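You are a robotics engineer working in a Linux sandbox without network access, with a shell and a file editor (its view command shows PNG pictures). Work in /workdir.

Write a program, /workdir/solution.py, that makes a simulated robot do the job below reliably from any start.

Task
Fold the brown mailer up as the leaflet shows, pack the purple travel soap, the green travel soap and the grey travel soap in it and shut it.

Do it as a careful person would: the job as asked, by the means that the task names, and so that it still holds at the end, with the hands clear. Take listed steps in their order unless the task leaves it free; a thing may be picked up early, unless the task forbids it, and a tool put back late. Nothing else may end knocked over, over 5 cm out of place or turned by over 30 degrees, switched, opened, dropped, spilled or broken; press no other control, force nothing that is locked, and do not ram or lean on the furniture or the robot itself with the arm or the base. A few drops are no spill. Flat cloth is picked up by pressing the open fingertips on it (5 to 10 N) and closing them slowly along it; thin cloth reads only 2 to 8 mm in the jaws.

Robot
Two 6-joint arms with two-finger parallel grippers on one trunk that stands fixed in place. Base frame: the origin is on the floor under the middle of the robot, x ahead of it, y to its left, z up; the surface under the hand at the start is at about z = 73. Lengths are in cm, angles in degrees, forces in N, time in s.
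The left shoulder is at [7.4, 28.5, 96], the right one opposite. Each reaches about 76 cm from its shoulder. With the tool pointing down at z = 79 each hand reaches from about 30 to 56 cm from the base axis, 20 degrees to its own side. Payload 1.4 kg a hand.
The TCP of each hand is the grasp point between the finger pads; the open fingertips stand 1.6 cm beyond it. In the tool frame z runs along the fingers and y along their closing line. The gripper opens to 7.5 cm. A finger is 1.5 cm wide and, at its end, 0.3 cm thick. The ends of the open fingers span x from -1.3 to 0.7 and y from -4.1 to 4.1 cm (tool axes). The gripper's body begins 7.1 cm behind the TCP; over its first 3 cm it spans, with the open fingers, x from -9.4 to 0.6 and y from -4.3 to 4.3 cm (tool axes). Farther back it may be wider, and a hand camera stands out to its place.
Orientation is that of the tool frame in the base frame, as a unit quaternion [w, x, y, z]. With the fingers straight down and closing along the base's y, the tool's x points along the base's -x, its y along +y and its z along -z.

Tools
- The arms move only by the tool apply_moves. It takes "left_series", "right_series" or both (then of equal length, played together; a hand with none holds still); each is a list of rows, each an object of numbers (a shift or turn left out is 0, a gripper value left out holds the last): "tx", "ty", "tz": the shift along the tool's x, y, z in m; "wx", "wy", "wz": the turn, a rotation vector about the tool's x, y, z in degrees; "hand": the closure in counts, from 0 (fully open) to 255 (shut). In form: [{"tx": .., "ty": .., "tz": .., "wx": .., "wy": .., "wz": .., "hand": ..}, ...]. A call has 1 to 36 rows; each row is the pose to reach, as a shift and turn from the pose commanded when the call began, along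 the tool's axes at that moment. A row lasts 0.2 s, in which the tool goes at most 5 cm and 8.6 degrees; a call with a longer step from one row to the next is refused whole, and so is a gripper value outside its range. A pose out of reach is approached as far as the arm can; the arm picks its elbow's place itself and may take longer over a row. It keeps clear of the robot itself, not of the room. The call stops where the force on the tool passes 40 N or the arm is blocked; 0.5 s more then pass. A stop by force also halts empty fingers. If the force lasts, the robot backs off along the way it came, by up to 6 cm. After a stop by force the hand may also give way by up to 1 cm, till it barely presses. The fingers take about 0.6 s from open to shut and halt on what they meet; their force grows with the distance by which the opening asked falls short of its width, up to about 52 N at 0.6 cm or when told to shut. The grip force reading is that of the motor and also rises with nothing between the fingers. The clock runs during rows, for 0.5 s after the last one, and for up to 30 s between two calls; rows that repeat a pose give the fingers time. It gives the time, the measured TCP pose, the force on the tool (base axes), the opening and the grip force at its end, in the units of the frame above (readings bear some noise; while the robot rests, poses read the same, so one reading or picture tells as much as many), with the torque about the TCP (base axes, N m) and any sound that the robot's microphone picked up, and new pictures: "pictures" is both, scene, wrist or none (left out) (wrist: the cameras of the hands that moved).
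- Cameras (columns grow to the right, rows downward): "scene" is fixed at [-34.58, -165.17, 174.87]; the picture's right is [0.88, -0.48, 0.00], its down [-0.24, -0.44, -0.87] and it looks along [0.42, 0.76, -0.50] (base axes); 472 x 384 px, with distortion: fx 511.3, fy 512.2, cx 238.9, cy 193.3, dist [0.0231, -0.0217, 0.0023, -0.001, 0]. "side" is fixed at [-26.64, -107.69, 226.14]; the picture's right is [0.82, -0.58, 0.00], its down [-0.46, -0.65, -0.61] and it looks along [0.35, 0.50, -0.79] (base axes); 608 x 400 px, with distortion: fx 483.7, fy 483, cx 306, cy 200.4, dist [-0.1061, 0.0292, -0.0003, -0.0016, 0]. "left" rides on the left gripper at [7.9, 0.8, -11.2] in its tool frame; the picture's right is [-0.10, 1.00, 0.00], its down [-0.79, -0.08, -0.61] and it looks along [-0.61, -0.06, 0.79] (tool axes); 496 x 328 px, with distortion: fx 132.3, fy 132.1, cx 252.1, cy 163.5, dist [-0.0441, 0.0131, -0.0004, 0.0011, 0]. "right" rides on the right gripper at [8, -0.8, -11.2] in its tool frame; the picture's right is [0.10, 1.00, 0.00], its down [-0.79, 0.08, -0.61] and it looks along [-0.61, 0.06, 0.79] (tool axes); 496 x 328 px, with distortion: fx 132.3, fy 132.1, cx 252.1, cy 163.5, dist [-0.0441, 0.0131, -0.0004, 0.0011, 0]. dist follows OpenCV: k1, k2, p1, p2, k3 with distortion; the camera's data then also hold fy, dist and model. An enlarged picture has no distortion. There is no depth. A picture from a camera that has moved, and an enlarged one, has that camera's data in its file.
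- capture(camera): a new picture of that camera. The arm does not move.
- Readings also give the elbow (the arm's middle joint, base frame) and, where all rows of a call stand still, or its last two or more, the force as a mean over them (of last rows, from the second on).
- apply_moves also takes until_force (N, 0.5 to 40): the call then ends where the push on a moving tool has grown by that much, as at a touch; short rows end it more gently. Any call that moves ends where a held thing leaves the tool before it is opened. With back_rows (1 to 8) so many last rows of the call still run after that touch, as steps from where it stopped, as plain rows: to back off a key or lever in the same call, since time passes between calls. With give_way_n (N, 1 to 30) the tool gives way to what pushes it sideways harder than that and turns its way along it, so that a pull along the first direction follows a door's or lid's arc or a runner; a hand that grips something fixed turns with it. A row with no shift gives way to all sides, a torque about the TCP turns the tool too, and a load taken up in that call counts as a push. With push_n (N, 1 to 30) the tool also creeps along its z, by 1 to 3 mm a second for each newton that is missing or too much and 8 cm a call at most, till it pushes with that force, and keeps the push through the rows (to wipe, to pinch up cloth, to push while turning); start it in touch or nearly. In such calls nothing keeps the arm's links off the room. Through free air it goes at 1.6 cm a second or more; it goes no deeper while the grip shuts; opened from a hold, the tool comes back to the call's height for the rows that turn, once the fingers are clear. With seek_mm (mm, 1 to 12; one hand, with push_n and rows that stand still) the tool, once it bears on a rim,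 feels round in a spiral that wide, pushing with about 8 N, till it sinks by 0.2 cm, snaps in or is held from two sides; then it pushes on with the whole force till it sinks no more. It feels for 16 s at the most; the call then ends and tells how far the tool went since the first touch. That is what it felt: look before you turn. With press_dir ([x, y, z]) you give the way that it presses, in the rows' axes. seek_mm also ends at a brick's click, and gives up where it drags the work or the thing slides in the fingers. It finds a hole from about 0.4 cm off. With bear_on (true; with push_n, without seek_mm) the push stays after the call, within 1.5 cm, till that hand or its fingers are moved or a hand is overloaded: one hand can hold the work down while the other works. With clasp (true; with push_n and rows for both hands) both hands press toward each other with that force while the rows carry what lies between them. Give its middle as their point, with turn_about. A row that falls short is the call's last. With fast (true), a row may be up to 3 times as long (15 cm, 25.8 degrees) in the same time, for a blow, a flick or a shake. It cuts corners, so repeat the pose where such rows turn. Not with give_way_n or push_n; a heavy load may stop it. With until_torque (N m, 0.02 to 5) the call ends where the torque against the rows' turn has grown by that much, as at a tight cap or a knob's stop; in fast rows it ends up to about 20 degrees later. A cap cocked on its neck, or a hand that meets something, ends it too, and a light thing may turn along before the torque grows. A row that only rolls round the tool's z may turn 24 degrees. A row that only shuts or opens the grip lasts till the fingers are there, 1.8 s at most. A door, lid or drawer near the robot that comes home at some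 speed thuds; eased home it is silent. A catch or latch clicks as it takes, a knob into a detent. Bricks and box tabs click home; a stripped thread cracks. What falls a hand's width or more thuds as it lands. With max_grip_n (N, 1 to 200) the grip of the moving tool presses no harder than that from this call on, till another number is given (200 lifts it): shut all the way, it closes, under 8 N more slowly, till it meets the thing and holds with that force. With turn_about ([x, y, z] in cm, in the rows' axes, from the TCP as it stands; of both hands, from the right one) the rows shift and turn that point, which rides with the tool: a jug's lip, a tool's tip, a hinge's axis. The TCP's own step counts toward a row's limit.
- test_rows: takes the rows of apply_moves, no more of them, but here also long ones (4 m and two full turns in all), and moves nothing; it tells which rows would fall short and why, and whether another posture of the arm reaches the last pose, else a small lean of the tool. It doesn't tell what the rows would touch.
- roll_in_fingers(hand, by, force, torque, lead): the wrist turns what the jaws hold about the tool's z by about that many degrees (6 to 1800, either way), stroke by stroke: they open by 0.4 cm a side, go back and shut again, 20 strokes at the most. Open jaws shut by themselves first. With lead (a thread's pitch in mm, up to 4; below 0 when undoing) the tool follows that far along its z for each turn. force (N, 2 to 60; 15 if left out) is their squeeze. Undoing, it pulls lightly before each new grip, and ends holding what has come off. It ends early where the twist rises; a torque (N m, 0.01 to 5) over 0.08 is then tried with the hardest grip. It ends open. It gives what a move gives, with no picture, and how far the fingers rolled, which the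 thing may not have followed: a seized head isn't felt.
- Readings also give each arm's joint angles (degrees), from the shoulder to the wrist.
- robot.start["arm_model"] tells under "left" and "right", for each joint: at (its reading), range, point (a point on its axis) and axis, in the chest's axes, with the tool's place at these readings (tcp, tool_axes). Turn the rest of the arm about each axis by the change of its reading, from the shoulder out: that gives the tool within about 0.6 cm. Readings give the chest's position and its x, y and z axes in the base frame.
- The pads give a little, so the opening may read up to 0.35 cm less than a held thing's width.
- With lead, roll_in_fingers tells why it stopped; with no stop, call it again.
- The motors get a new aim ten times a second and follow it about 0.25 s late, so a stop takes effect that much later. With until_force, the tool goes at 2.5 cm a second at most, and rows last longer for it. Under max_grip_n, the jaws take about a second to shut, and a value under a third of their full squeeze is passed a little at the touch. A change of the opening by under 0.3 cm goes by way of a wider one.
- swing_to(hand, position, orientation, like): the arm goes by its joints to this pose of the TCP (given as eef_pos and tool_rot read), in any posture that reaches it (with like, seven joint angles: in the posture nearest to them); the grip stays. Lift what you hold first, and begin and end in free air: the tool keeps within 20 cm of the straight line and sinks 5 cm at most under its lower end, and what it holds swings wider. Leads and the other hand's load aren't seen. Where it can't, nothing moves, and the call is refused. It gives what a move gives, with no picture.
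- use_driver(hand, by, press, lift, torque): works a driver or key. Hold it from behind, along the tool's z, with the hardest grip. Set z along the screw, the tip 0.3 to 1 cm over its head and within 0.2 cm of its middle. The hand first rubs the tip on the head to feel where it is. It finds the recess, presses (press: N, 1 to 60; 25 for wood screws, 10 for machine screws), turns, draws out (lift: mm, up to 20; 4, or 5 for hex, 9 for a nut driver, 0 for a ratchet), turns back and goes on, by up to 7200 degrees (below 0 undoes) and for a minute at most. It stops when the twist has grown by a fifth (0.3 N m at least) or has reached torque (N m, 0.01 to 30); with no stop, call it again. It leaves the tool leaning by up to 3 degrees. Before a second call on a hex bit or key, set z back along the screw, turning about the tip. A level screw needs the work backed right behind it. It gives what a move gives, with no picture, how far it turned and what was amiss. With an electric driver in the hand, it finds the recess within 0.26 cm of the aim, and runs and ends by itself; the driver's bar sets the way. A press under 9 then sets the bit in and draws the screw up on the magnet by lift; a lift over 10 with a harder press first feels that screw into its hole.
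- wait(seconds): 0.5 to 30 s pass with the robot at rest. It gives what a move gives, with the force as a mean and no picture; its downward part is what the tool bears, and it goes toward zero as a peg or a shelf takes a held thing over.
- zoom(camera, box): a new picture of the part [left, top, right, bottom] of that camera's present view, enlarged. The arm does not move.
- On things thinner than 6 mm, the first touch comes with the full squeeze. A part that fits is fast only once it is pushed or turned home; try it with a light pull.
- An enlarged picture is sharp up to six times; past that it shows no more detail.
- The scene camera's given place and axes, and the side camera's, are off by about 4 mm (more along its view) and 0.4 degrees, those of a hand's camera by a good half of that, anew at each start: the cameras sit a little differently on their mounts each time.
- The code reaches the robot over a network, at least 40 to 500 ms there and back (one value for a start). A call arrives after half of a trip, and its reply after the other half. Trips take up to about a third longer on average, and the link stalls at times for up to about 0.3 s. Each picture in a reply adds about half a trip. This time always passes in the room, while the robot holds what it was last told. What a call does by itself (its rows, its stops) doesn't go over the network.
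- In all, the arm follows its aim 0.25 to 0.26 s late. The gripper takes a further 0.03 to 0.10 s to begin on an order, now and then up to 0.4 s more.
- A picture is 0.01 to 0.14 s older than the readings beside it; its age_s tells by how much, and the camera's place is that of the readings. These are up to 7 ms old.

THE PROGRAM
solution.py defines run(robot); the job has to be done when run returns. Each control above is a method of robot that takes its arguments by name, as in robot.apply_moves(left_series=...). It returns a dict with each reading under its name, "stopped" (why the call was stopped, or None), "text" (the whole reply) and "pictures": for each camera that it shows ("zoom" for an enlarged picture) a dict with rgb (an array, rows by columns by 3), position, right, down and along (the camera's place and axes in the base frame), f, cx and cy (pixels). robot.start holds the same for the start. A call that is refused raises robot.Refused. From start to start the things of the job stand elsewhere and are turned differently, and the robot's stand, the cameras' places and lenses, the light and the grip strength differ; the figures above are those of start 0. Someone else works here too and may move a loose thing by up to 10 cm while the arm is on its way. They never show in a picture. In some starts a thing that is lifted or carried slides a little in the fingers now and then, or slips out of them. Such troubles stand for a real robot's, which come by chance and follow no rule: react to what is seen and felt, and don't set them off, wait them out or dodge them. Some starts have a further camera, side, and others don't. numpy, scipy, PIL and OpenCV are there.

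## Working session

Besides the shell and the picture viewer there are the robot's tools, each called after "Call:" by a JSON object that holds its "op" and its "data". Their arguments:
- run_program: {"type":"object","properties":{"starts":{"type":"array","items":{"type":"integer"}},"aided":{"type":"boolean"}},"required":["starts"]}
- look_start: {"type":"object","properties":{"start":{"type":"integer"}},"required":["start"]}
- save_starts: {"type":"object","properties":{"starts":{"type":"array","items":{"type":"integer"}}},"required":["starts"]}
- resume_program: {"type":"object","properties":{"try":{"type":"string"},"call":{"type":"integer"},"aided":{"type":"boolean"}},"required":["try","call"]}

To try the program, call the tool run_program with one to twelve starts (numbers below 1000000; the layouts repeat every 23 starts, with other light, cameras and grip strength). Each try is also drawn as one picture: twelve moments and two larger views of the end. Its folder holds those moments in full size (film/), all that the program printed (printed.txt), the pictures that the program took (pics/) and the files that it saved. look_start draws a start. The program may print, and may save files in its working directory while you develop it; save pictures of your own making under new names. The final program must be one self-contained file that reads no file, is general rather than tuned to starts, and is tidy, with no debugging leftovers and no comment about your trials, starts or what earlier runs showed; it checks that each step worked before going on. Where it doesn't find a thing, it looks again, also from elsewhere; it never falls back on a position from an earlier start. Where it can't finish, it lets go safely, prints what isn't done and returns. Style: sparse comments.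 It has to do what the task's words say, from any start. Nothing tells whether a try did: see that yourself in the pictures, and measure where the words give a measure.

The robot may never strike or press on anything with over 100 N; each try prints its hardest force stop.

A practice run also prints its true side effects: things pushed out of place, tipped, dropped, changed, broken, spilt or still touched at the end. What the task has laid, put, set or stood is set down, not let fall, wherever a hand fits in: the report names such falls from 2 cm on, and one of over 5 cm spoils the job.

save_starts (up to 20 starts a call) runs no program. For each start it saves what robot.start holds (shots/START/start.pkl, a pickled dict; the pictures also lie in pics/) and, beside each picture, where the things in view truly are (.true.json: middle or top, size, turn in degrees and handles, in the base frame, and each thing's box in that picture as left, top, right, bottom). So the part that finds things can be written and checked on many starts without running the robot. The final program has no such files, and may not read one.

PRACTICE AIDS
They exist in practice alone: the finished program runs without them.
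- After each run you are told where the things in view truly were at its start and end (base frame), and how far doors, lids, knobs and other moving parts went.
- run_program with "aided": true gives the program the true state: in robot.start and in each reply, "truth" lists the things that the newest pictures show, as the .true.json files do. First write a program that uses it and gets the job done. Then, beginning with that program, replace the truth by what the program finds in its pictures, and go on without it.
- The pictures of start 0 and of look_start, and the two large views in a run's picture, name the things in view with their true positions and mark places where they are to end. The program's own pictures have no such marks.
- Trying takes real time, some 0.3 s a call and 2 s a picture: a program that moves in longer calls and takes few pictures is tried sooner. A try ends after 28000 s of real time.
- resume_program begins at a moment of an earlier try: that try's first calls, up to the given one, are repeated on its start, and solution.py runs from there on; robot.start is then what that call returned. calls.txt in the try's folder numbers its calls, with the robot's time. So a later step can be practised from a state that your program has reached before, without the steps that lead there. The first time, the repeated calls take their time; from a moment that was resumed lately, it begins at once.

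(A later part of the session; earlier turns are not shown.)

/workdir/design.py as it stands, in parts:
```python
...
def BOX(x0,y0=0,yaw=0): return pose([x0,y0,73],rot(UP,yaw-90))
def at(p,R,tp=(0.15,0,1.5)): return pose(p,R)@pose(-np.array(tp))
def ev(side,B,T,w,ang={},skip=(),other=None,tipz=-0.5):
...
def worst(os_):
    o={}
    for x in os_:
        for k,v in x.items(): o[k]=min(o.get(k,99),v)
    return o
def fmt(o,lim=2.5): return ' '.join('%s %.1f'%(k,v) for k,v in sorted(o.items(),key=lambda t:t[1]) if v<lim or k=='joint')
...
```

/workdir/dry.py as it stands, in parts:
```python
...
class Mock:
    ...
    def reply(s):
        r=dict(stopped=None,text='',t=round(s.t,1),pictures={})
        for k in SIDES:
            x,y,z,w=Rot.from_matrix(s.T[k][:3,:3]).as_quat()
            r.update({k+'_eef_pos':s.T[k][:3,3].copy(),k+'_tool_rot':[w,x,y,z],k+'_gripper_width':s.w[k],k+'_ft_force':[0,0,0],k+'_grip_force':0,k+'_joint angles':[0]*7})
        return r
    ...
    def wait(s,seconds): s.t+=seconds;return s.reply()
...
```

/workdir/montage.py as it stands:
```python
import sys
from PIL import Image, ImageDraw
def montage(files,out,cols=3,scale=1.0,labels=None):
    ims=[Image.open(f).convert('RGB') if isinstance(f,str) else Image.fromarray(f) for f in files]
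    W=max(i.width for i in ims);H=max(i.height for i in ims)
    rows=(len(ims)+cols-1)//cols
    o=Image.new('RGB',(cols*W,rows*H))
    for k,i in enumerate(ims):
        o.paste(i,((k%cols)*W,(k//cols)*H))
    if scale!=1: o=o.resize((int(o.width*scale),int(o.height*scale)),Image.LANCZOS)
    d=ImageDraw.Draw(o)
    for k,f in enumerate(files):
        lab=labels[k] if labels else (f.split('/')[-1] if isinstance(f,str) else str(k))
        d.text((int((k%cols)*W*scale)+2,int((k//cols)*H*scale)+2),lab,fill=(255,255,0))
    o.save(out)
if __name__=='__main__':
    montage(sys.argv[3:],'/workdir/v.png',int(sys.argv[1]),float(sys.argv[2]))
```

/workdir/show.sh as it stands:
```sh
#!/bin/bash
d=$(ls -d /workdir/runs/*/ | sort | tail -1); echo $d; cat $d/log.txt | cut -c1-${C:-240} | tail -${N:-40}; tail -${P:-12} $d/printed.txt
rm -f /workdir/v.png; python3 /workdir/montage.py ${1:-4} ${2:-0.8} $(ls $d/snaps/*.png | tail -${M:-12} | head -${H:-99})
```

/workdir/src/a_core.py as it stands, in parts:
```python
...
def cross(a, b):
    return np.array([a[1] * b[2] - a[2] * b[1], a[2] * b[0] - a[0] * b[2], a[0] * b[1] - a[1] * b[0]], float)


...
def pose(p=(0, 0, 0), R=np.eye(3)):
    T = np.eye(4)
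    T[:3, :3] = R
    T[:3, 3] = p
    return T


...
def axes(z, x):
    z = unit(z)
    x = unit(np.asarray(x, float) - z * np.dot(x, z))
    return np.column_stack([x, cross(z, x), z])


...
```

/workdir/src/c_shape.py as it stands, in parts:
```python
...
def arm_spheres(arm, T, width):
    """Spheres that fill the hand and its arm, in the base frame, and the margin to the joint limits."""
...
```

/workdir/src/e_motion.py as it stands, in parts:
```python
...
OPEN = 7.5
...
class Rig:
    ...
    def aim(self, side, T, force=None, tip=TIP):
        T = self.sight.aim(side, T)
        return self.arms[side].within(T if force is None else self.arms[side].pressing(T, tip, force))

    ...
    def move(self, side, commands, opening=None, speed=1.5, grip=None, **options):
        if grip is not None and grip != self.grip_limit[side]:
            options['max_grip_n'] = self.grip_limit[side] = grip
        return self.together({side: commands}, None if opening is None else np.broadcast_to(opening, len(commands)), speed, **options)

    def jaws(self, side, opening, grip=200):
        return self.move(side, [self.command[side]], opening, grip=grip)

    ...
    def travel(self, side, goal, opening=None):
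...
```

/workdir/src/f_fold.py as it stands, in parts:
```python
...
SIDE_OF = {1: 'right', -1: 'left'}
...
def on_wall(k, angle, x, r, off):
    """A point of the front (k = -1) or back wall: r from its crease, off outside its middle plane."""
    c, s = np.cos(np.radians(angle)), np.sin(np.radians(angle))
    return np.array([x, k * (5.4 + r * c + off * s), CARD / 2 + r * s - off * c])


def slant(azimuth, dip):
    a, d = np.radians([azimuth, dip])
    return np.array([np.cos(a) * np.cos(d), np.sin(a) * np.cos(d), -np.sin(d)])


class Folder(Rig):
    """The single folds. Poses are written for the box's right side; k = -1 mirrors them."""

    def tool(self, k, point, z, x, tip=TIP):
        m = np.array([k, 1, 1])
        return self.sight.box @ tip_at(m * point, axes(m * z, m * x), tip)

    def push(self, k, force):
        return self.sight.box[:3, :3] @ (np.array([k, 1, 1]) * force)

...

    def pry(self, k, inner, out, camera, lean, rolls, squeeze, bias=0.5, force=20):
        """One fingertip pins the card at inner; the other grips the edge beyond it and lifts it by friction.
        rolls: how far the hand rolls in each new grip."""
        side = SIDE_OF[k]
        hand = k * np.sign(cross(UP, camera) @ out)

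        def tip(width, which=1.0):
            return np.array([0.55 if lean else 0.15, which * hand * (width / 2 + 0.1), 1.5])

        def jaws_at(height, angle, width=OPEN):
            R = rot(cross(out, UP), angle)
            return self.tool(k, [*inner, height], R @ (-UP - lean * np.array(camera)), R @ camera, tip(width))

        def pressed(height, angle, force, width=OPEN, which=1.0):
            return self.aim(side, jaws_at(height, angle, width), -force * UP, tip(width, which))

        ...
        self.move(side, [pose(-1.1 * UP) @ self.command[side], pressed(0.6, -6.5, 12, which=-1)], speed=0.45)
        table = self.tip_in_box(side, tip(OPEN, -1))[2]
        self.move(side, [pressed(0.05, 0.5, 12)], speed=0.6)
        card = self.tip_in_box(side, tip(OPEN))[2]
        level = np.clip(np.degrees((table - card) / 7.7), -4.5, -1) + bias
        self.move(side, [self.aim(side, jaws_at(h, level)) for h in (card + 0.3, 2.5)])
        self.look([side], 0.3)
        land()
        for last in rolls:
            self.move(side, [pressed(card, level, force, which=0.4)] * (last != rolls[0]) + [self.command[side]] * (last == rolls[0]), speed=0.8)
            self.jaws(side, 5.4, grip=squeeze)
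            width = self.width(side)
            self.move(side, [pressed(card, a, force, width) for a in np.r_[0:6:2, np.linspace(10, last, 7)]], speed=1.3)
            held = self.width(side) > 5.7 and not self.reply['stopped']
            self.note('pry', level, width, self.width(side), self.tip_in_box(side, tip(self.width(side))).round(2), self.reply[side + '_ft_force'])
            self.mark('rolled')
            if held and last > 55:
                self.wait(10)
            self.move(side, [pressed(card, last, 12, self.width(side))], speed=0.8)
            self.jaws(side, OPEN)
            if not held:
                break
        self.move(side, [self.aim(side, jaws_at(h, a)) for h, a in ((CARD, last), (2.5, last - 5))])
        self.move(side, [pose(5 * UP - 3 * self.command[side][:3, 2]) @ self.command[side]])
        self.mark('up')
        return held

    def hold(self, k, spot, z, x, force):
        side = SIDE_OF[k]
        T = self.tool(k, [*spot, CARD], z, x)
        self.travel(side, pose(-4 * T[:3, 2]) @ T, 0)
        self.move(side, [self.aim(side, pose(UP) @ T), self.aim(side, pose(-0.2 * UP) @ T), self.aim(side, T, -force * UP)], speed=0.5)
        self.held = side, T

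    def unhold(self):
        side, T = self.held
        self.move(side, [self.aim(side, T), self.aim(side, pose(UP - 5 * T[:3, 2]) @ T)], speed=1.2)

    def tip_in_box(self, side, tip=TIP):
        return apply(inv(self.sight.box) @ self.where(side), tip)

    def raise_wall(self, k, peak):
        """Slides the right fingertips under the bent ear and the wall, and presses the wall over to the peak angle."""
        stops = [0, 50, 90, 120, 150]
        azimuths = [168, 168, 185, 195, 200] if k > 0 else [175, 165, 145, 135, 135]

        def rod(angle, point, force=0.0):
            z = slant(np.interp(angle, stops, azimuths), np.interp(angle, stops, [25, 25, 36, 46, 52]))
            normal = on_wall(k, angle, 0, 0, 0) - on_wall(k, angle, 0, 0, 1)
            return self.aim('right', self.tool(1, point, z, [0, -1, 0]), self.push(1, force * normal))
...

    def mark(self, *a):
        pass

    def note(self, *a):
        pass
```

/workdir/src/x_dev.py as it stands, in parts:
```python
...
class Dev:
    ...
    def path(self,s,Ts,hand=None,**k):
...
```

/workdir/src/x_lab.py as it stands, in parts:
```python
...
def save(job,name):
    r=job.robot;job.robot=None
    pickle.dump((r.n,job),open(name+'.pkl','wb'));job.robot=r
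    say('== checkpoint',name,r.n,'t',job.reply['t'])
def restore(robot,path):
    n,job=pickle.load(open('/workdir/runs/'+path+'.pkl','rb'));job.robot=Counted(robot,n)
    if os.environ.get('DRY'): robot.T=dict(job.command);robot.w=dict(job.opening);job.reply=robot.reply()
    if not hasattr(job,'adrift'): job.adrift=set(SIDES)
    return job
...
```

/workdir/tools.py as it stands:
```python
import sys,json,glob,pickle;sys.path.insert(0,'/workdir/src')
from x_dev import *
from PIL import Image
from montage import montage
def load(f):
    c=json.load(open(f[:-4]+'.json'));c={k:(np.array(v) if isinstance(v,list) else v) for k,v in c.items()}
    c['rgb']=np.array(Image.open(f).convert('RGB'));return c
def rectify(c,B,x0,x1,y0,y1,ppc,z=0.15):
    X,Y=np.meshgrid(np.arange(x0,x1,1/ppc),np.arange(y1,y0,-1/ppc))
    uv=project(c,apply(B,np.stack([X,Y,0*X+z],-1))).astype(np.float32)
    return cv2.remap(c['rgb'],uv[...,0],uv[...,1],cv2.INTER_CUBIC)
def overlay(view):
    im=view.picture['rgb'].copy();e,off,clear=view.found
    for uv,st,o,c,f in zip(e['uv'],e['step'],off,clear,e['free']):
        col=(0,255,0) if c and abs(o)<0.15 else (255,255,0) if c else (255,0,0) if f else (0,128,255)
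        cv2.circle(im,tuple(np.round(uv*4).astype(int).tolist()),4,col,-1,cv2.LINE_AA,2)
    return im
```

View /workdir/v.png

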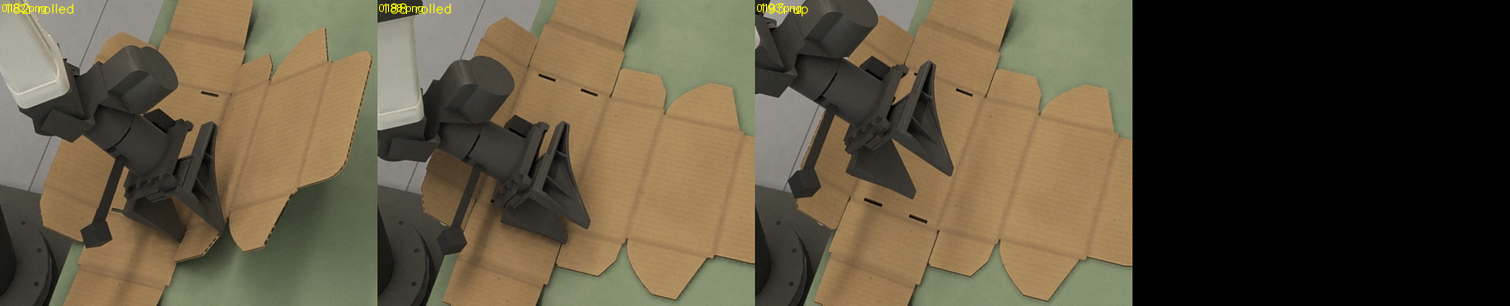

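```bash
cd /workdir; python3 - <<'E'
s=open('src/f_fold.py').read()
a=s.index("        for last in rolls:");b=s.index("        self.move(side, [self.aim(side, jaws_at(h, a)) for h, a in ((CARD, last)")
s=s[:a]+'''        self.jaws(side, 5.4, grip=squeeze)
        width = self.width(side)
        self.move(side, [pressed(card, a, force, width) for a in np.r_[0:6:2, np.linspace(10, last, 7)]], speed=1.3)
        held = self.width(side) > 5.7 and not self.reply['stopped']
        self.note('pry', level, width, self.width(side), self.tip_in_box(side, tip(self.width(side))).round(2), self.reply[side + '_ft_force'])
        self.mark('rolled')
        if held and meanwhile:
            meanwhile()
        self.move(side, [pressed(card, last, 12, self.width(side))], speed=0.8)
        self.jaws(side, OPEN)
'''+s[b:]
s=s.replace("lean, rolls, squeeze, bias=0.5, force=20):","lean, last, squeeze, bias=0.5, force=20, meanwhile=None):")
s=s.replace('''lifts it by friction.
        rolls: how far the hand rolls in each new grip."""''','''lifts it by friction."""''')
a=s.index("    def raise_wall");b=s.index("    def mark")
s=s[:a]+'''    def rod_under(self, m, k):
        z = slant(168, 25)
        T = self.tool(m, [7.5, k * 12.2, 0.8], z, [0, -1, 0])
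        self.travel(SIDE_OF[m], pose(-10 * T[:3, 2]) @ T, 0)
        self.move(SIDE_OF[m], [self.aim(SIDE_OF[m], T)], speed=1.5)
        self.mark('under', SIDE_OF[m])

    def raise_wall(self, m, k, peak):
        """The shut fingers, lying under the wall, press it over to the peak angle."""
        side = SIDE_OF[m]
        stops = [0, 50, 90, 120, 150]
        azimuths = [168, 168, 185, 195, 200] if k > 0 else [175, 165, 145, 135, 135]

        def rod(angle, point, force=0.0):
            z = slant(np.interp(angle, stops, azimuths), np.interp(angle, stops, [25, 25, 36, 46, 52]))
            normal = on_wall(k, angle, 0, 0, 0) - on_wall(k, angle, 0, 0, 1)
            return self.aim(side, self.tool(m, point, z, [0, -1, 0]), self.push(m, force * normal))

        def arc(angle):
            x, off = np.interp(angle, [40, 70], [7.5, 6.5]), np.interp(angle, [15, 50], [0.9, 0.6])
            return rod(angle, on_wall(k, angle, x, 5.3, off), np.interp(angle, [50, 80, 150], [0, 2, 4]))

        def reached():
            _, y, z = self.tip_in_box(side) * [1, k, 1] - [0, 5.4, CARD / 2]
            return np.degrees(np.arctan2(z, y) + np.arcsin(0.6 / np.hypot(y, z)))

        self.move(side, [arc(a) for a in range(30, 61, 10)], speed=1)
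        self.mark('60', side)
        self.move(side, [arc(a) for a in range(70, 91, 10)], speed=1)
        self.mark('90', side)
        self.move(side, [arc(a) for a in range(100, 121, 10)], speed=1)
        self.mark('120', side)
        asked = peak - 10
        self.move(side, [arc(a) for a in np.linspace(125, asked, 4)], speed=1)
        for _ in range(5):
            self.note('reached', reached())
            if reached() > peak - 1.5:
                break
            asked += 0.9 * (peak - reached())
            self.move(side, [arc(asked)], speed=0.7)
        self.mark('peak', side)
        self.wait(12)
        self.mark('held', side)
        self.move(side, [arc(a) for a in np.linspace(asked, 100, 7)] + [rod(a, on_wall(k, a, 8, 5.3, 0.8)) for a in (85, 72)], speed=1.2)
        self.move(side, [rod(72, on_wall(k, 72, 17, 8, 0.8))])
        self.mark('free')

'''+s[b:]
open('src/f_fold.py','w').write(s)
E
cat > solution.py <<'E'
import sys
sys.path.insert(0,'/workdir/src')
from x_lab import *
def run(robot):
    j=restore(robot,'044_start14/pried3');S=j.sight
    def under():
        S.angles['back']=60
        j.rod_under(-1,1)
    for i in range(3):
        if j.pry(1,(11.5,5.33),[0,1,0],[1,0,0],0.0,47,12,force=18,meanwhile=under) or os.environ.get('DRY'): break
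    if os.environ.get('DRY'): under()
    S.angles['back']=15
    j.hold(1,(-2,-3),[-0.6,0.7,-1],[1,-0.3,0],12)
    j.mark('holding','right')
    save(j,'under')
    j.raise_wall(-1,1,148)
    j.unhold();j.mark('done')
    save(j,'back_up')
E
python3 dry.py 14
```

```text
== checkpoint under 190 t 47.1
== checkpoint back_up 205 t 73.6
robot time 74 cpu 1
```

```bash
cd /workdir; sed -i 's/j.hold(1,(-2,-3)/j.hold(1,(2,-3)/' solution.py; python3 dry.py 14
```

```text
== checkpoint under 190 t 47.3
== checkpoint back_up 205 t 73.8
robot time 74 cpu 1
```

Call:
{"op": "resume_program", "data": {"try": "044_start14", "call": 163, "aided": true}}

```text
start 14: the program ran to its end; ended at 390 s after 84 calls; force stops 0; side effects: none; picture: runs/047_start14/film.png
truly, at the start (base frame, cm): brown mailer middle [46.9, -2.9, 73.1], turned -85.0 degrees; travel soap middle [42.4, 25.9, 73.9], turned 11.0 degrees; brown mailer inside top [47.3, -2.8, 73.3], turned -85.0 degrees; travel soap middle [54.5, 37.3, 73.9], turned 102.0 degrees; travel soap middle [49.8, -45.8, 73.9], turned -98.0 degrees; brown mailer left front ear middle [36.9, 8.7, 73.1], turned to -0.0 degrees (shut 90.0, open 0.0); brown mailer left wall top middle [45.2, 15.0, 73.1], turned to 0.0 degrees (shut 90.0, open 0.0); brown mailer left inner wall middle [44.9, 19.0, 73.1], turned to 0.0 degrees (shut 90.0, open 0.0); brown mailer left outer wall middle [45.6, 11.1, 73.1], turned to -0.0 degrees (shut 90.0, open 0.0); brown mailer front wall middle [37.9, -3.7, 73.1], turned to -0.0 degrees (shut 90.0, open 0.0); brown mailer right front ear middle [39.1, -16.0, 73.1], turned to -0.0 degrees (shut 90.0, open 0.0); brown mailer left back ear middle [54.6, 10.3, 73.1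], turned to 0.0 degrees (shut 90.0, open 0.0); brown mailer right outer wall middle [48.1, -16.8, 73.1], turned to -0.0 degrees (shut 90.0, open 0.0); brown mailer right wall top middle [48.5, -20.8, 73.1], turned to 0.0 degrees (shut 90.0, open 0.0); brown mailer right inner wall middle [48.8, -24.7, 73.1], turned to 0.0 degrees (shut 90.0, open 0.0); brown mailer back wall middle [55.9, -2.0, 73.1], turned to -0.0 degrees (shut 90.0, open 0.0)
truly, at the end (base frame, cm): brown mailer middle [40.7, -5.3, 73.1], turned -90.0 degrees; travel soap middle [42.0, 46.9, 73.9], turned 11.0 degrees; brown mailer inside top [41.1, -5.3, 73.3], turned -90.0 degrees; travel soap middle [54.5, 37.3, 73.9], turned 102.0 degrees; travel soap middle [49.8, -45.8, 73.9], turned -98.0 degrees; brown mailer front wall middle [32.0, -5.3, 74.6], turned to 23.3 degrees (shut 90.0, open 0.0); brown mailer right front ear middle [32.1, -17.7, 74.5], turned to 0.0 degrees (shut 90.0, open 0.0); brown mailer left back ear middle [49.6, 7.1, 73.2], turned to 0.1 degrees (shut 90.0, open 0.0); brown mailer left inner wall middle [40.7, 16.4, 74.4], turned to 20.0 degrees (shut 90.0, open 0.0); brown mailer left wall top middle [40.7, 12.7, 73.2], turned to 0.0 degrees (shut 90.0, open 0.0); brown mailer left outer wall middle [40.7, 8.7, 73.2], turned to 0.0 degrees (shut 90.0, open 0.0); brown mailer right outer wall middle [40.7, -19.3, 73.2], turned to 0.0 degrees (shut 90.0, open 0.0); brown mailer left lid wing middle [58.6, 6.6, 73.2], turned to 0.0 degrees (shut 90.0, open 0.0); brown mailer right wall top middle [40.7, -23.3, 73.2], turned to 0.4 degrees (shut 90.0, open 0.0); brown mailer back wall middle [49.8, -5.3, 73.1], turned to -0.0 degrees (shut 90.0, open 0.0); brown mailer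 left front ear middle [32.1, 7.1, 74.5], turned to 0.0 degrees (shut 90.0, open 0.0)
truly, parts that move: brown mailer left front ear turns from 90 (shut) to 0 (open) degrees: -0 at the start, -0 to -0 on the way, 0 at the end; brown mailer left wall top turns from 90 (shut) to 0 (open) degrees: 0 at the start, 0 to 0.1 on the way, 0 at the end; brown mailer left inner wall turns from 90 (shut) to 0 (open) degrees: 0 at the start, 0 to 20 on the way, 20 at the end; brown mailer left outer wall turns from 90 (shut) to 0 (open) degrees: -0 at the start, -0 to -0 on the way, 0 at the end; brown mailer front wall turns from 90 (shut) to 0 (open) degrees: -0 at the start, -0 to 23.4 on the way, 23.3 at the end; brown mailer right front ear turns from 90 (shut) to 0 (open) degrees: -0 at the start, -0 to 0.1 on the way, 0 at the end; brown mailer left back ear turns from 90 (shut) to 0 (open) degrees: 0 at the start, 0 to 0.1 on the way, 0.1 at the end; brown mailer right outer wall turns from 90 (shut) to 0 (open) degrees: -0 at the start, -0 to 0.1 on the way, 0 at the end
```

```bash
cd /workdir; ./show.sh 4 0.8
```

```text
/workdir/runs/047_start14/
      landed [11.33  5.37 -0.12]
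      pry -0.6140304328355404 6.89 5.33 [11.58  5.17  0.12] [-4.9, -0.4, 21.3]
# 180 rolled ([40.0, -5.5], 73.2, -90.0, 0) {'innerR': 18, 'front': 23}
# 185 up ([40.0, -5.5], 73.2, -90.0, 0) {'innerR': 18, 'front': 23, 'innerL': 20}
      landed [11.43  5.32 -0.08]
      pry -0.5 6.89 5.35 [11.64  5.11  0.14] [-1.7, 0.2, 17.1]
# 201 rolled ([40.0, -5.6], 73.2, -90.0, 0) {'innerR': 18, 'front': 23}
# 206 up ([40.1, -5.6], 73.2, -90.0, 0) {'innerR': 18, 'front': 23, 'innerL': 20}
      landed [11.39  5.22 -0.08]
      pry -0.5 7.03 5.3 [11.69  4.94  0.09] [-3.3, -0.2, 19.1]
# 222 rolled ([40.1, -5.6], 73.2, -90.0, 0) {'innerR': 18, 'front': 23}
# 227 up ([40.2, -5.6], 73.2, -90.0, 0) {'innerR': 18, 'front': 23, 'innerL': 20}
# 231 holding ([40.7, -5.3], 73.1, -90.0, 0) {'front': 23, 'innerR': 18}
      tip [ 1.94 -2.95  0.55] F [ -0.9   1.7 -14.8] w 0.0
== checkpoint under 231 t 352.9
# 234 60 ([40.7, -5.3], 73.1, -90.0, 0) {'front': 23}
      tip [-6.89  8.21  3.99] F [ 0.1 -0.3  0.1] w 0.0
# 236 90 ([40.7, -5.3], 73.1, -90.0, 0) {'front': 23, 'innerL': 20}
      tip [-6.43  4.68  5.56] F [ 0.1 -0.5 -0.7] w 0.0
# 238 120 ([40.7, -5.3], 73.1, -90.0, 0) {'front': 23, 'innerL': 20}
      tip [-6.87  1.62  4.39] F [ 0.2 -0.5 -0.6] w 0.0
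      reached 156.32999798679566
# 240 peak ([40.7, -5.3], 73.1, -90.0, 0) {'front': 23, 'innerL': 20}
      tip [-7.28  0.41  2.99] F [ 0.7 -0.5 -0.9] w 0.0
# 242 held ([40.7, -5.3], 73.1, -90.0, 0) {'front': 23, 'innerL': 20}
      tip [-7.18  0.27  2.94] F [ 0.3 -0.3 -0.6] w 0.0
# 245 free ([40.7, -5.3], 73.1, -90.0, 0) {'front': 23, 'innerL': 20}
# 247 done ([40.7, -5.3], 73.1, -90.0, 0) {'front': 23, 'innerL': 20}
== checkpoint back_up 247 t 389.5
```

View /workdir/v.png

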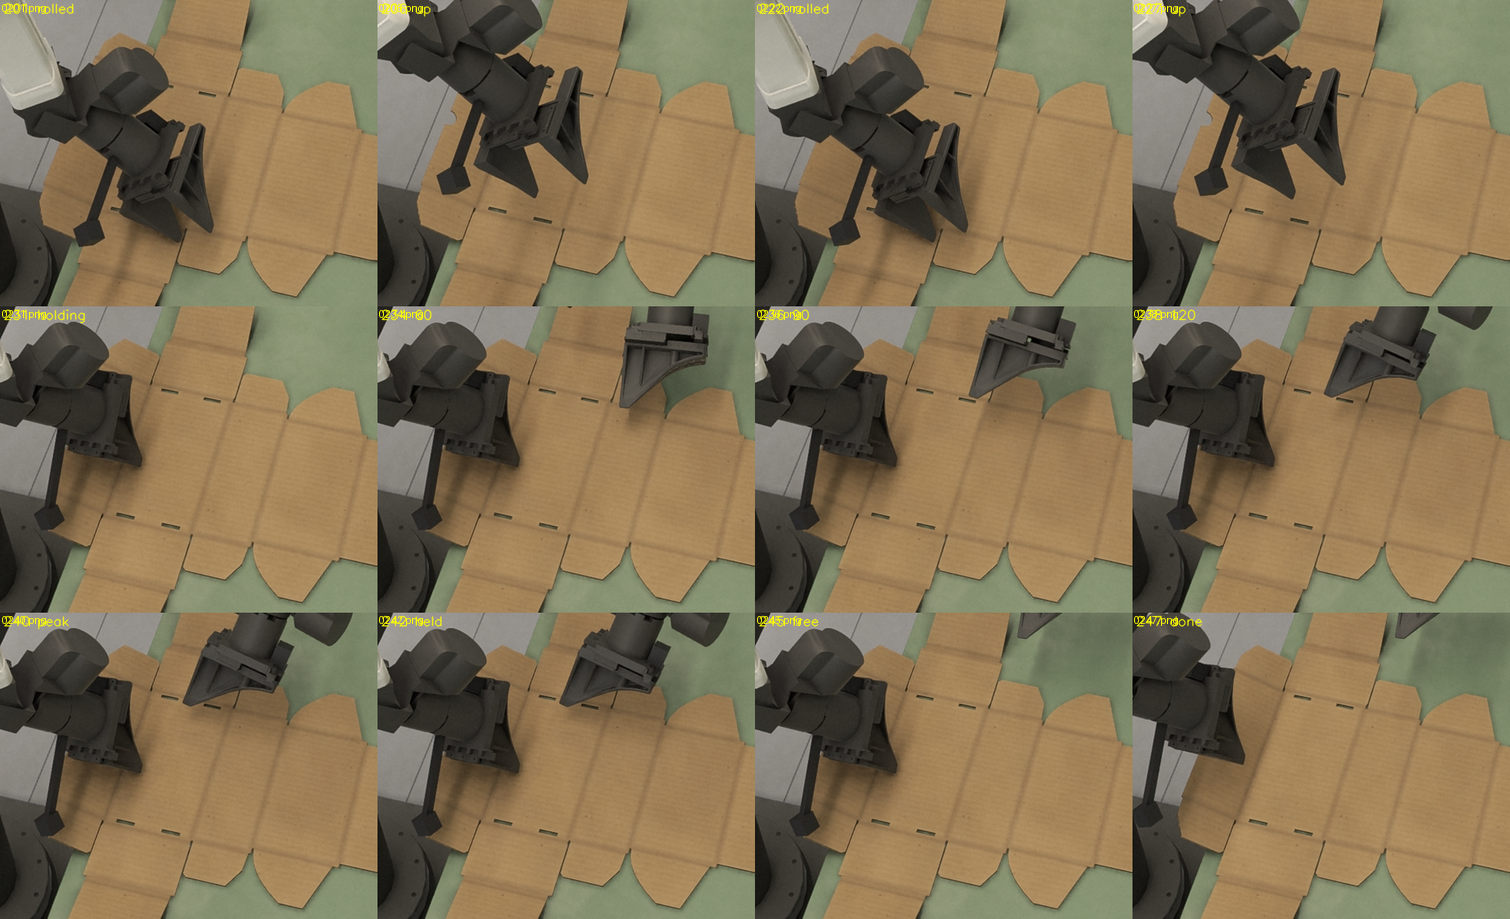

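```bash
cd /workdir; cat lay.py | head -40; python3 lay.py | head -30; python3 -c "
from design import *
print(A['right'].range, A['right'].base, A['right'].wrist, A['right'].upper, A['right'].fore, A['right'].link)"
```

```text
from tools import *
from c_vis0 import *
import os
ims=[];labs=[]
for s in range(23):
    best=None
    for t in (s,s+23):
        for cam in ('scene','side','left','right'):
            f=f'shots/{t}/pics/000_{cam}.png'
            if not os.path.exists(f): continue
            c=load(f);c['f']=c.get('f',c.get('fx'))
            X,Y=np.meshgrid(np.arange(-70,70,.4),np.arange(105,-5,-.4))
            P=np.stack([Y,-X,0*X+73],-1)
            uv=project(c,P).astype(np.float32);uv[(P-c['position'])@c['along']<3]=-5
            im=cv2.remap(c['rgb'],uv[...,0],uv[...,1],cv2.INTER_LINEAR)
            g=(im[...,1].astype(int)-im[...,0]>8)&(im[...,1].astype(int)-im[...,2]>8)
            sc=g.sum()*(1 if cam in('scene','side') else .5)*(1+.5*abs(c['along'][2]))
            if best is None or sc>best[0]: best=(sc,im,t,cam)
    im=best[1].copy();B=true_box(json.load(open(glob.glob(f'shots/{s}/pics/000_scene.true.json')[0]))['things'])
    px=lambda P:np.round(np.c_[(-P[:,1]+70)/.4,(105-P[:,0])/.4]).astype(np.int32)
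    for n,(_,_,_,poly) in PANELS.items(): cv2.polylines(im,[px(apply(B,np.c_[poly,0*poly[:,0]]))],True,(255,255,0),1)
    for b in ((6,30),(6,-30),(40,0)): cv2.circle(im,tuple(px(np.array([b]))[0].tolist()),3,(255,0,0),-1)
    ims.append(im);labs.append('%d %s %.0f %.0f yaw %.0f'%(s,best[3],B[0,3],B[1,3],np.degrees(np.arctan2(B[1,0],B[0,0]))))
montage(ims,'v.png',5,1,labs)
[[-148.  173.]
 [ -88.  118.]
 [   2.  175.]
 [ -88.   88.]
 [   2.  178.]
 [-118.  118.]] [  6.   -29.99  96.  ] [ -4.40302962  -0.00228202 -16.63363937] 26.400503783072022 25.222341287041537 7.4031665151653625
```

View /workdir/v.png

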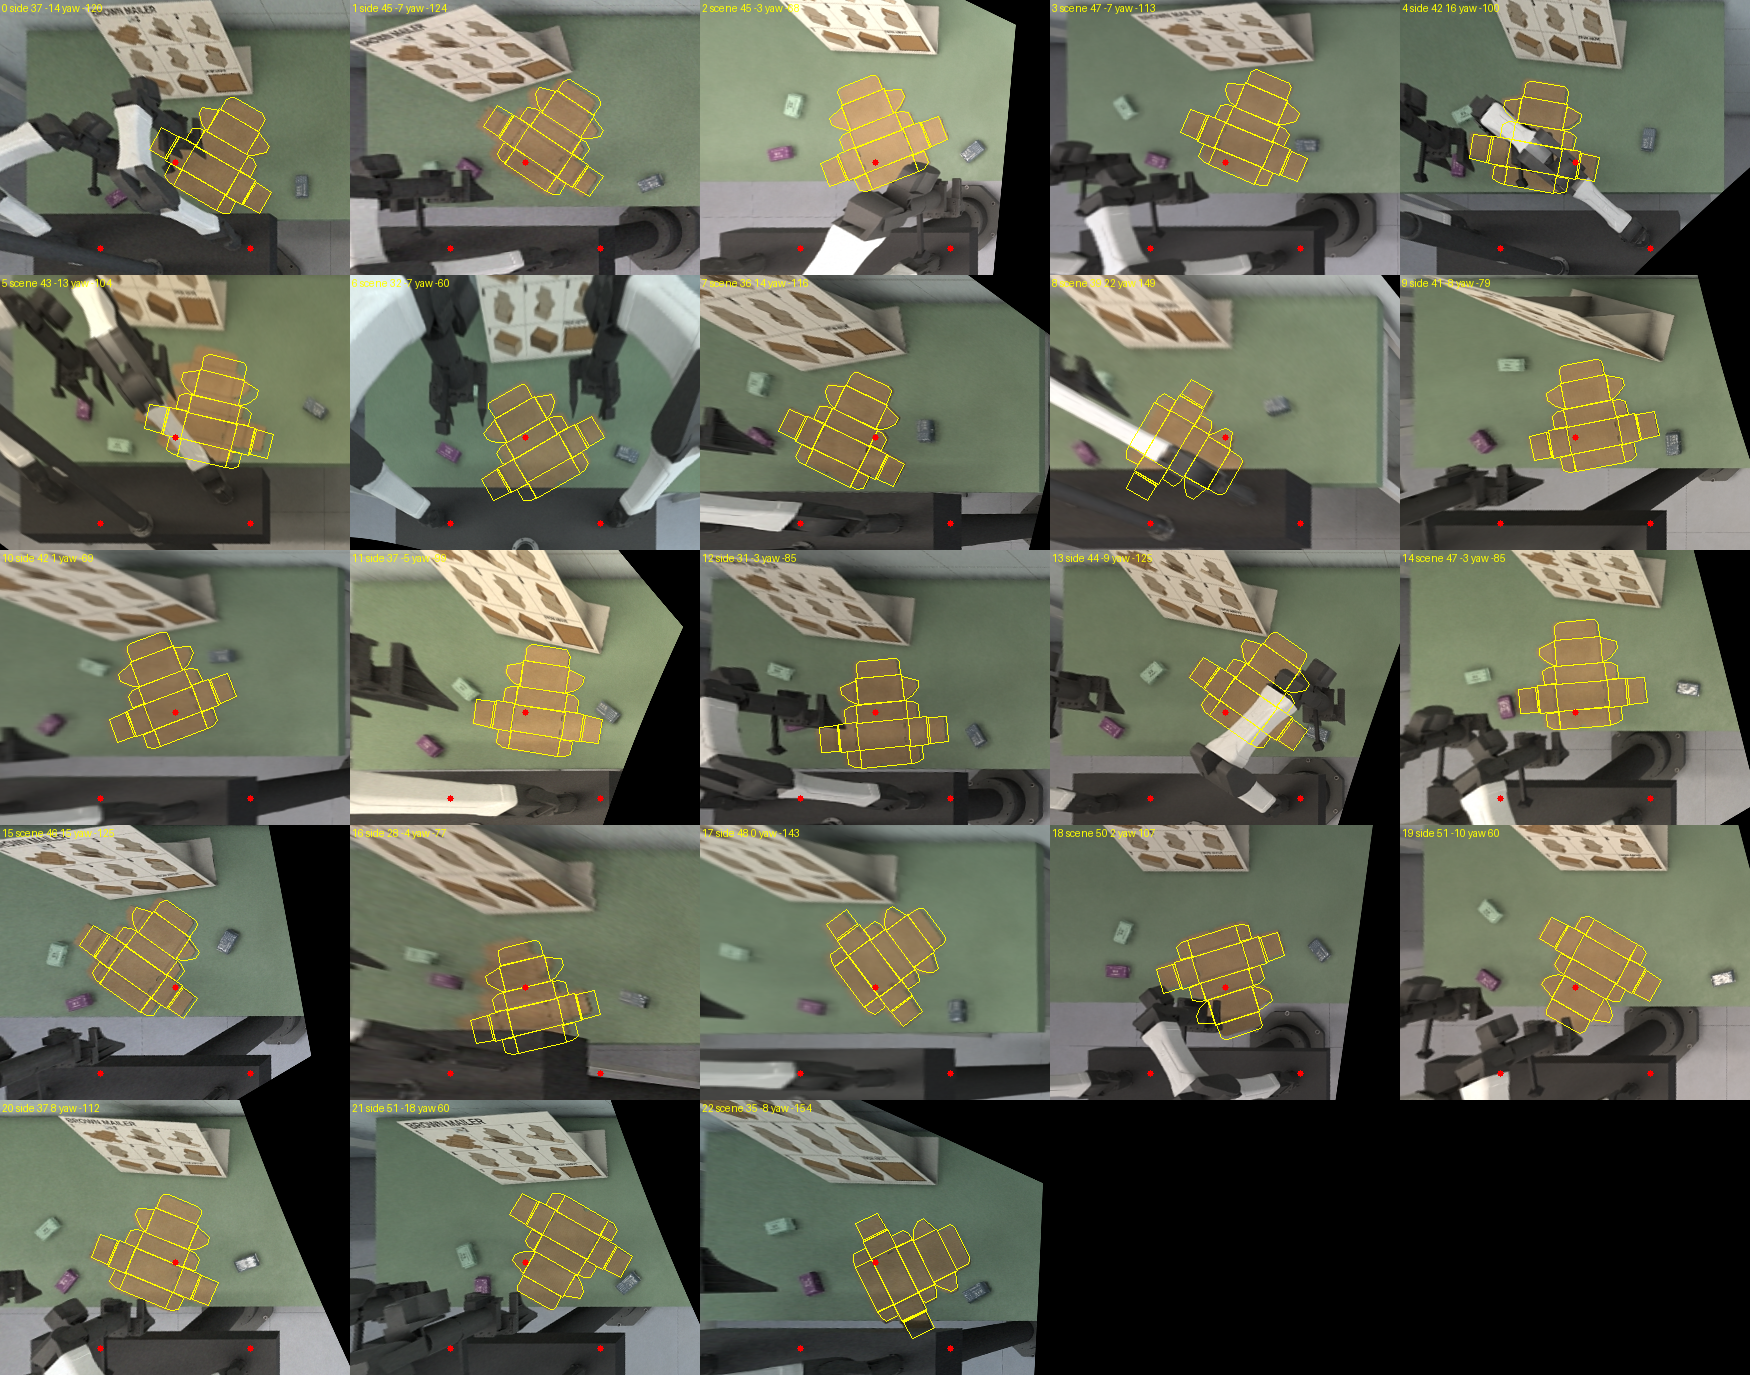

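```bash
cd /workdir; cat > g5.py <<'E'
from design import *
from f_fold import on_wall,slant
def T_(k,p,z,x,tip=(0.15,0,1.5)):
    m=np.array([k,1,1]);return at(m*np.array(p,float),axes(m*np.array(z,float),m*np.array(x,float)),tip)
def sph(side,B,T,w=0): return arm_spheres(A[side],B@T,w)[0]
def pry(B,px):
    o=[]
    for a in (0,25,50):
        R=rot(cross([0,-1,0],UP),a);cam=np.array([1.,0,0])
        o.append(ev('right',B,T_(1,[px,-5.25,0.3],R@(-UP-0.5*cam),R@cam,(0.55,3.85*np.sign(cross(UP,cam)@[0,-1,0]),1.5)),7.5))
    return worst(o)
def front(B,az,dip,tx,hold,angs,ang={}):
    H=T_(1,*hold);S=sph('right',B,H);o=[];h=[]
    for a in angs:
        z=slant(az,dip(a));T=T_(-1,on_wall(-1,a,tx,5.3,0.6),z,[0.3,1,0])
        o.append(ev('left',B,T,0,{**ang,'front':max(a,40)},skip=('front',),other=S));h.append(ev('right',B,H,0,{**ang,'front':a}))
    return fmt(worst(o))+' | H '+fmt(worst(h))
def back(B,hold,azs):
    H=T_(-1,*hold);S=sph('left',B,H);o=[];h=[]
    for a,az,dip in zip([20,50,90,120,150],azs,[25,25,36,46,52]):
        T=T_(1,on_wall(1,a,6.5,5.3,0.6),slant(az,dip),[0,-1,0])
        o.append(ev('right',B,T,0,{'front':50,'back':max(a,45),'ear_bR':25*(a<70),'wingR':25*(a<70)},skip=('back','ear_bR'),other=S));h.append(ev('left',B,H,0,{'front':50,'back':a,'lid':-20*(a>130)}))
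    return fmt(worst(o))+' | H '+fmt(worst(h))
if __name__=='__main__':
  for x0 in (35,40,46):
    for y0 in (0,5):
        B=BOX(x0,y0,-40);print('---',x0,y0)
        print('pry',fmt(pry(B,0)))
        dip=lambda a:np.interp(a,[20,100,150],[30,40,50])
        print('B  ',front(B,130,dip,0,((3,2,.3),[-1,0,-1],[1,0,0]),[15,50,100]))
        print('D  ',front(B,130,dip,0,((3,3,.3),[-1,0.25,-1],[1,0,0]),[50,90,120,150],{'back':88}))
        print('C  ',back(B,((2,-3,.3),[-0.6,0.7,-1],[1,-0.3,0]),[168,168,185,195,200]))
E
python3 g5.py
```

```text
--- 35 0
pry table 1.1 shelf 2.1 joint 7.5
B   joint -5.6 shelf -3.5 front -0.0 table 0.0 | H table 1.3 front 1.7 ear_fR 1.8 joint 6.5
D   joint -6.7 front -0.0 shelf 0.1 | H front -0.9 ear_fR -0.7 wingR 0.2 lid 0.2 back 0.5 ear_bR 0.6 table 1.2 joint 6.4
C   joint -1.2 wingR -1.1 ear_bR -1.1 back -0.5 lid -0.3 table 1.7 shelf 2.4 | H tuck -2.8 lid -1.4 ear_fL -1.0 front -0.3 wingL 1.0 table 1.3 joint 6.9
--- 35 5
pry table 1.1 shelf 2.1 joint 8.0
B   joint -8.4 shelf -2.2 front -0.0 table 0.0 | H table 1.3 front 1.7 ear_fR 1.8 joint 8.2
D   joint -8.5 front -0.0 shelf 0.6 | H front -0.9 ear_fR -0.7 wingR 0.2 lid 0.2 back 0.5 ear_bR 0.6 table 1.2 joint 8.3
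C   wingR -1.1 ear_bR -1.1 joint -0.8 back -0.5 lid -0.3 table 1.7 | H tuck -2.7 lid -1.4 ear_fL -1.0 front -0.3 wingL 1.0 table 1.3 joint 5.8
--- 40 0
pry table 1.1 joint 7.2
B   joint -6.8 front -0.0 table 0.0 shelf 0.8 | H table 1.3 front 1.7 ear_fR 1.8 joint 8.5
D   joint -7.8 front -0.0 | H front -0.9 ear_fR -0.7 wingR 0.2 lid 0.2 back 0.5 ear_bR 0.6 table 1.2 joint 8.2
C   wingR -1.1 ear_bR -1.1 back -0.5 lid -0.3 joint 1.6 table 1.7 | H tuck -2.8 lid -1.4 ear_fL -1.0 front -0.3 wingL 1.0 table 1.3 joint 7.3
--- 40 5
pry table 1.1 joint 7.6
B   joint -9.3 front -0.0 table 0.0 shelf 2.2 | H table 1.3 front 1.7 ear_fR 1.8 joint 10.1
D   joint -9.5 front -0.0 | H front -0.9 ear_fR -0.7 wingR 0.2 lid 0.2 back 0.5 ear_bR 0.6 table 1.2 joint 10.0
C   wingR -1.1 ear_bR -1.1 back -0.5 lid -0.3 table 1.7 joint 1.7 | H tuck -2.6 lid -1.4 ear_fL -1.0 front -0.3 wingL 1.0 table 1.3 joint 5.7
--- 46 0
pry table 1.1 joint 5.4
B   joint -7.8 front -0.0 table 0.0 | H table 1.3 front 1.7 ear_fR 1.8 joint 11.2
D   joint -8.8 front -0.0 | H front -0.9 ear_fR -0.7 wingR 0.2 lid 0.2 back 0.5 ear_bR 0.6 table 1.2 tuck 2.4 joint 10.7
C   wingR -1.1 ear_bR -1.1 back -0.5 lid -0.3 table 1.7 joint 4.3 | H tuck -2.7 lid -1.4 ear_fL -1.0 front -0.3 wingL 1.0 table 1.3 joint 6.3
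--- 46 5
pry table 1.1 joint 4.0
B   joint -10.1 front -0.0 table 0.0 | H table 1.3 front 1.7 ear_fR 1.8 joint 12.8
D   joint -10.3 front -0.0 | H front -0.9 ear_fR -0.7 wingR 0.2 lid 0.2 back 0.5 ear_bR 0.6 table 1.2 joint 12.4
C   wingR -1.1 ear_bR -1.1 back -0.5 lid -0.3 table 1.7 joint 4.3 | H tuck -2.5 lid -1.4 ear_fL -1.0 front -0.3 wingL 1.0 table 1.3 joint 4.8
```

```bash
cd /workdir; python3 - <<'E'
s=open('src/f_fold.py').read()
s=s.replace('''class Folder(Rig):''','''def facing(k, azimuth, dip, roll):
    """A hand's axes: it points along the slant, and its camera is rolled away from below. k = -1 mirrors it."""
    R = axes(slant(azimuth, dip), slant(azimuth, dip + 90)) @ rot(UP, roll)
    return axes(R[:, 2] * [k, 1, 1], R[:, 0] * [k, 1, 1])


class Folder(Rig):''')
open('src/f_fold.py','w').write(s)
E
cat > opt.py <<'E'
from design import *
from f_fold import on_wall,slant,facing
def P_(k,p,o,tip=(0.15,0,1.5)): return at(np.array(p,float)*[k,1,1],facing(k,*o),tip)
def sph(side,B,T,w=0): return arm_spheres(A[side],B@T,w)[0]
def score(o,w={}):
    v=np.array([(x+w.get(k,0))*(0.6 if k in('shelf','other','joint') else 1) for k,x in o.items()])
    return -np.log(np.exp(-2*v).sum())/2
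def search(f,x0,step,w={},n=400,seed=0,lo=None,hi=None):
    rng=np.random.default_rng(seed);x=np.array(x0,float);step=np.array(step,float);best=score(f(x),w)
    for i in range(n):
        y=x+step*rng.normal(size=len(x))*(rng.random(len(x))<0.5)*(1-0.85*i/n)
        if lo is not None: y=np.clip(y,lo,hi)
        s=score(f(y),w)
        if s>best: best,x=s,y
    return x,best
def pre(o,p): return {(p+k if k not in('shelf','other','joint') else k):v for k,v in o.items()}
def show(f,x,lim=3): print(np.round(x,1).tolist(),'|',fmt(f(x),lim))
E
cat > g5.py <<'E'
from opt import *
Bs=[BOX(36,3,-40),BOX(46,3,-40)]
def frontB(x):
    o=[]
    for B in Bs:
        H=P_(1,(2,2,.3),x[7:10]);S=sph('right',B,H);o.append(pre(ev('right',B,H,0,{'front':100}),'H'))
        for a in (20,55,100):
            u=(a-20)/80;T=P_(-1,on_wall(-1,a,x[6],5.3,0.6),(1-u)*x[:3]+u*x[3:6])
            o.append(ev('left',B,T,0,{'front':max(a,42)},skip=('front',),other=S))
    return worst(o)
def frontD(x):
    o=[]
    for B in Bs:
        H=P_(1,(x[10],x[11],.3),x[7:10]);S=sph('right',B,H)
        for a in (50,100,125,150):
            o.append(pre(ev('right',B,H,0,{'front':a,'back':88}),'H'))
            u=(a-50)/100;T=P_(-1,on_wall(-1,a,x[6],5.3,0.6),(1-u)*x[:3]+u*x[3:6])
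            o.append(ev('left',B,T,0,{'front':a,'back':88},skip=('front',),other=S))
    return worst(o)
import sys
if sys.argv[1]=='B':
  for r in (90,-90):
    x,s=search(frontB,[130,33,r,130,45,r,0,170,50,0],[8,4,10,8,5,10,1,8,5,15],{'front':1.5,'table':0.8},250,lo=[60,15,-180]*2+[-5,90,35,-180],hi=[180,80,180]*2+[5,220,70,180]);show(frontB,x)
else:
  for r in (90,-90):
    x,s=search(frontD,[130,38,r,130,50,r,0,175,55,0,5,3],[8,4,10,8,5,10,1,5,5,15,1,.4],{'front':1.0},250,lo=[60,15,-180]*2+[-5,90,30,-180,-4,0],hi=[180,80,180]*2+[5,220,80,180,9,4.5]);show(frontD,x)
E
(python3 g5.py B > b.txt &) ; time python3 g5.py D; cat b.txt
```

```text
[120.6, 41.2, 23.1, 110.2, 56.2, 112.8, 3.7, 143.8, 64.5, -37.7, 3.4, 3.5] | front -0.1 Hfront 0.2 Hlid 0.5 Hback 1.4 Htable 1.8 HwingR 2.0 ear_fL 2.1 Hear_fR 2.8 joint 4.6
[126.0, 36.0, -58.4, 127.1, 44.7, -59.7, 3.6, 151.2, 61.5, -29.8, 4.7, 3.3] | front 0.0 Hfront 0.1 Hlid 0.4 HwingR 0.6 Hback 1.5 Htable 1.7 Hear_fR 1.8 joint 2.0 other 2.1 Hear_bR 2.2 Htuck 2.8
[150.3, 68.1, 48.7, 118.0, 42.5, 131.4, 2.1, 196.9, 69.6, 35.3] | front -0.4 Htable 1.9 ear_fL 2.6 table 2.9 joint 4.7
[132.6, 40.6, -30.5, 132.0, 28.5, -43.8, 4.1, 192.3, 70.0, 16.1] | front 0.0 Htable 1.9 table 2.2 ear_fL 2.6 joint 3.7
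real	0m13.796s
user	0m13.744s
sys	0m0.012s
```

```bash
cd /workdir; cat > g5.py <<'E'
from opt import *
Bs=[BOX(36,3,-40),BOX(46,3,-40)]
def C(x):
    o=[]
    for B in Bs:
        H=P_(-1,(x[0],x[1],.3),x[2:5]);S=sph('left',B,H)
        for a in (20,90,150):
            o.append(pre(ev('left',B,H,0,{'front':42,'back':a,'lid':-15*(a>130)}),'H'))
        for a in (60,100,150):
            u=(a-60)/90;T=P_(1,on_wall(1,a,x[11],5.3,0.6),(1-u)*x[5:8]+u*x[8:11])
            o.append(ev('right',B,T,0,{'front':50,'back':a,'ear_bR':15*(a<70),'wingR':15*(a<70),'lid':-15*(a>130)},skip=('back',),other=S))
    return worst(o)
def B_(x):
    o=[]
    for B in Bs:
        H=P_(1,(2,2,.3),x[7:10]);S=sph('right',B,H);o.append(pre(ev('right',B,H,0,{'front':100}),'H'))
        o.append(ev('left',B,P_(-1,(x[6]+1.5,-14.5,.8),x[:3]),0,{},other=S))
        for a in (10,55,100):
            u=(a-10)/90;T=P_(-1,on_wall(-1,a,x[6],5.3,0.6),(1-u)*x[:3]+u*x[3:6])
            o.append(ev('left',B,T,0,{'front':max(a,45)},skip=('front',),other=S))
    return worst(o)
def rodin(x):
    return worst([ev('right',B,P_(1,(7.5+d,12.2,.8),x),0,{}) for B in Bs for d in (0,10)])
def see(x):
    return worst([ev('left',B,P_(-1,on_wall(-1,a,0,5.3,-0.3),x),0,{'front':a},skip=('front',)) for B in Bs for a in (55,0)])
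import sys
if sys.argv[1]=='B':
    for x in ([125,32,70,120,50,90,3,180,60,10],[140,32,70,120,50,90,3,180,60,10],[140,32,90,130,50,90,0,180,60,10],[135,33,90,130,50,90,3,180,60,10]): show(B_,np.array(x,float))
    for x in ([168,25,90],[168,25,-90],[178,25,90],[178,25,-90],[188,25,90],[188,25,-90]): show(rodin,np.array(x,float))
    for x in ([120,70,0],[120,70,60],[120,60,90],[150,65,0]): show(see,np.array(x,float))
else:
  for r in (90,0):
    x,s=search(C,[2,-3,130,48,r,175,27,90,200,50,90,6.5],[1,.4,8,4,15,5,3,8,8,5,10,.5],{'back':1.0,'Hfront':1,'ear_bR':1,'wingR':1},300,lo=[-4,-4.5,60,15,-180]+[150,15,-180]*2+[5],hi=[7,0,180,80,180]+[230,80,180]*2+[8]);show(C,x)
E
(python3 g5.py B > b.txt &) ; time python3 g5.py D; cat b.txt
```

```text
[7.0, -3.1, 145.3, 46.9, 80.2, 166.9, 32.7, 99.1, 177.8, 37.3, 94.5, 7.8] | HwingL -1.1 wingR -1.1 ear_bR -0.6 back -0.4 Hear_bL -0.3 Hback 0.0 lid 0.1 Hlid 0.3 Hfront 1.3 shelf 1.3 Htable 1.3 Hear_fL 1.4 Htuck 2.3 joint 2.5
[5.7, -3.2, 135.3, 69.8, -11.8, 191.7, 37.2, 95.0, 194.0, 35.0, 110.3, 7.7] | wingR -1.1 Hlid -1.0 ear_bR -0.4 back -0.3 Htuck 0.0 lid 0.0 HwingL 0.4 Hback 0.6 Hfront 1.5 Htable 1.9 table 2.8 joint 4.6
[125.0, 32.0, 70.0, 120.0, 50.0, 90.0, 3.0, 180.0, 60.0, 10.0] | ear_fL -0.8 front -0.7 shelf 0.4 table 1.0 Htable 1.7 Hfront 2.5 joint 4.5
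[140.0, 32.0, 70.0, 120.0, 50.0, 90.0, 3.0, 180.0, 60.0, 10.0] | ear_fL -1.1 front -0.9 table 1.0 Htable 1.7 Hfront 2.5 shelf 2.9 joint 6.0
[140.0, 32.0, 90.0, 130.0, 50.0, 90.0, 0.0, 180.0, 60.0, 10.0] | ear_fL -1.5 front -1.1 shelf 0.0 table 1.0 Htable 1.7 Hfront 2.5 joint 6.0
[135.0, 33.0, 90.0, 130.0, 50.0, 90.0, 3.0, 180.0, 60.0, 10.0] | ear_fL -1.1 front -1.0 shelf 1.0 table 1.1 Htable 1.7 Hfront 2.5 joint 6.2
[168.0, 25.0, 90.0] | joint -3.6 shelf -1.5 table 1.0
[168.0, 25.0, -90.0] | joint -9.8 shelf -5.6 table 1.0
[178.0, 25.0, 90.0] | joint 0.7 table 1.0 shelf 1.7
[178.0, 25.0, -90.0] | joint -8.0 shelf -5.1 table 1.0
[188.0, 25.0, 90.0] | table 1.0 joint 4.4
[188.0, 25.0, -90.0] | joint -3.4 shelf -3.4 table 1.0
[120.0, 70.0, 0.0] | front 0.1 table 2.1 joint 7.3
[120.0, 70.0, 60.0] | front 0.1 shelf 0.6 table 2.0 joint 7.5
[120.0, 60.0, 90.0] | front -0.2 shelf 0.2 table 1.9 ear_fL 3.0 joint 5.5
[150.0, 65.0, 0.0] | front 0.2 table 2.0 joint 7.6
real	0m12.315s
user	0m12.203s
sys	0m0.048s
```

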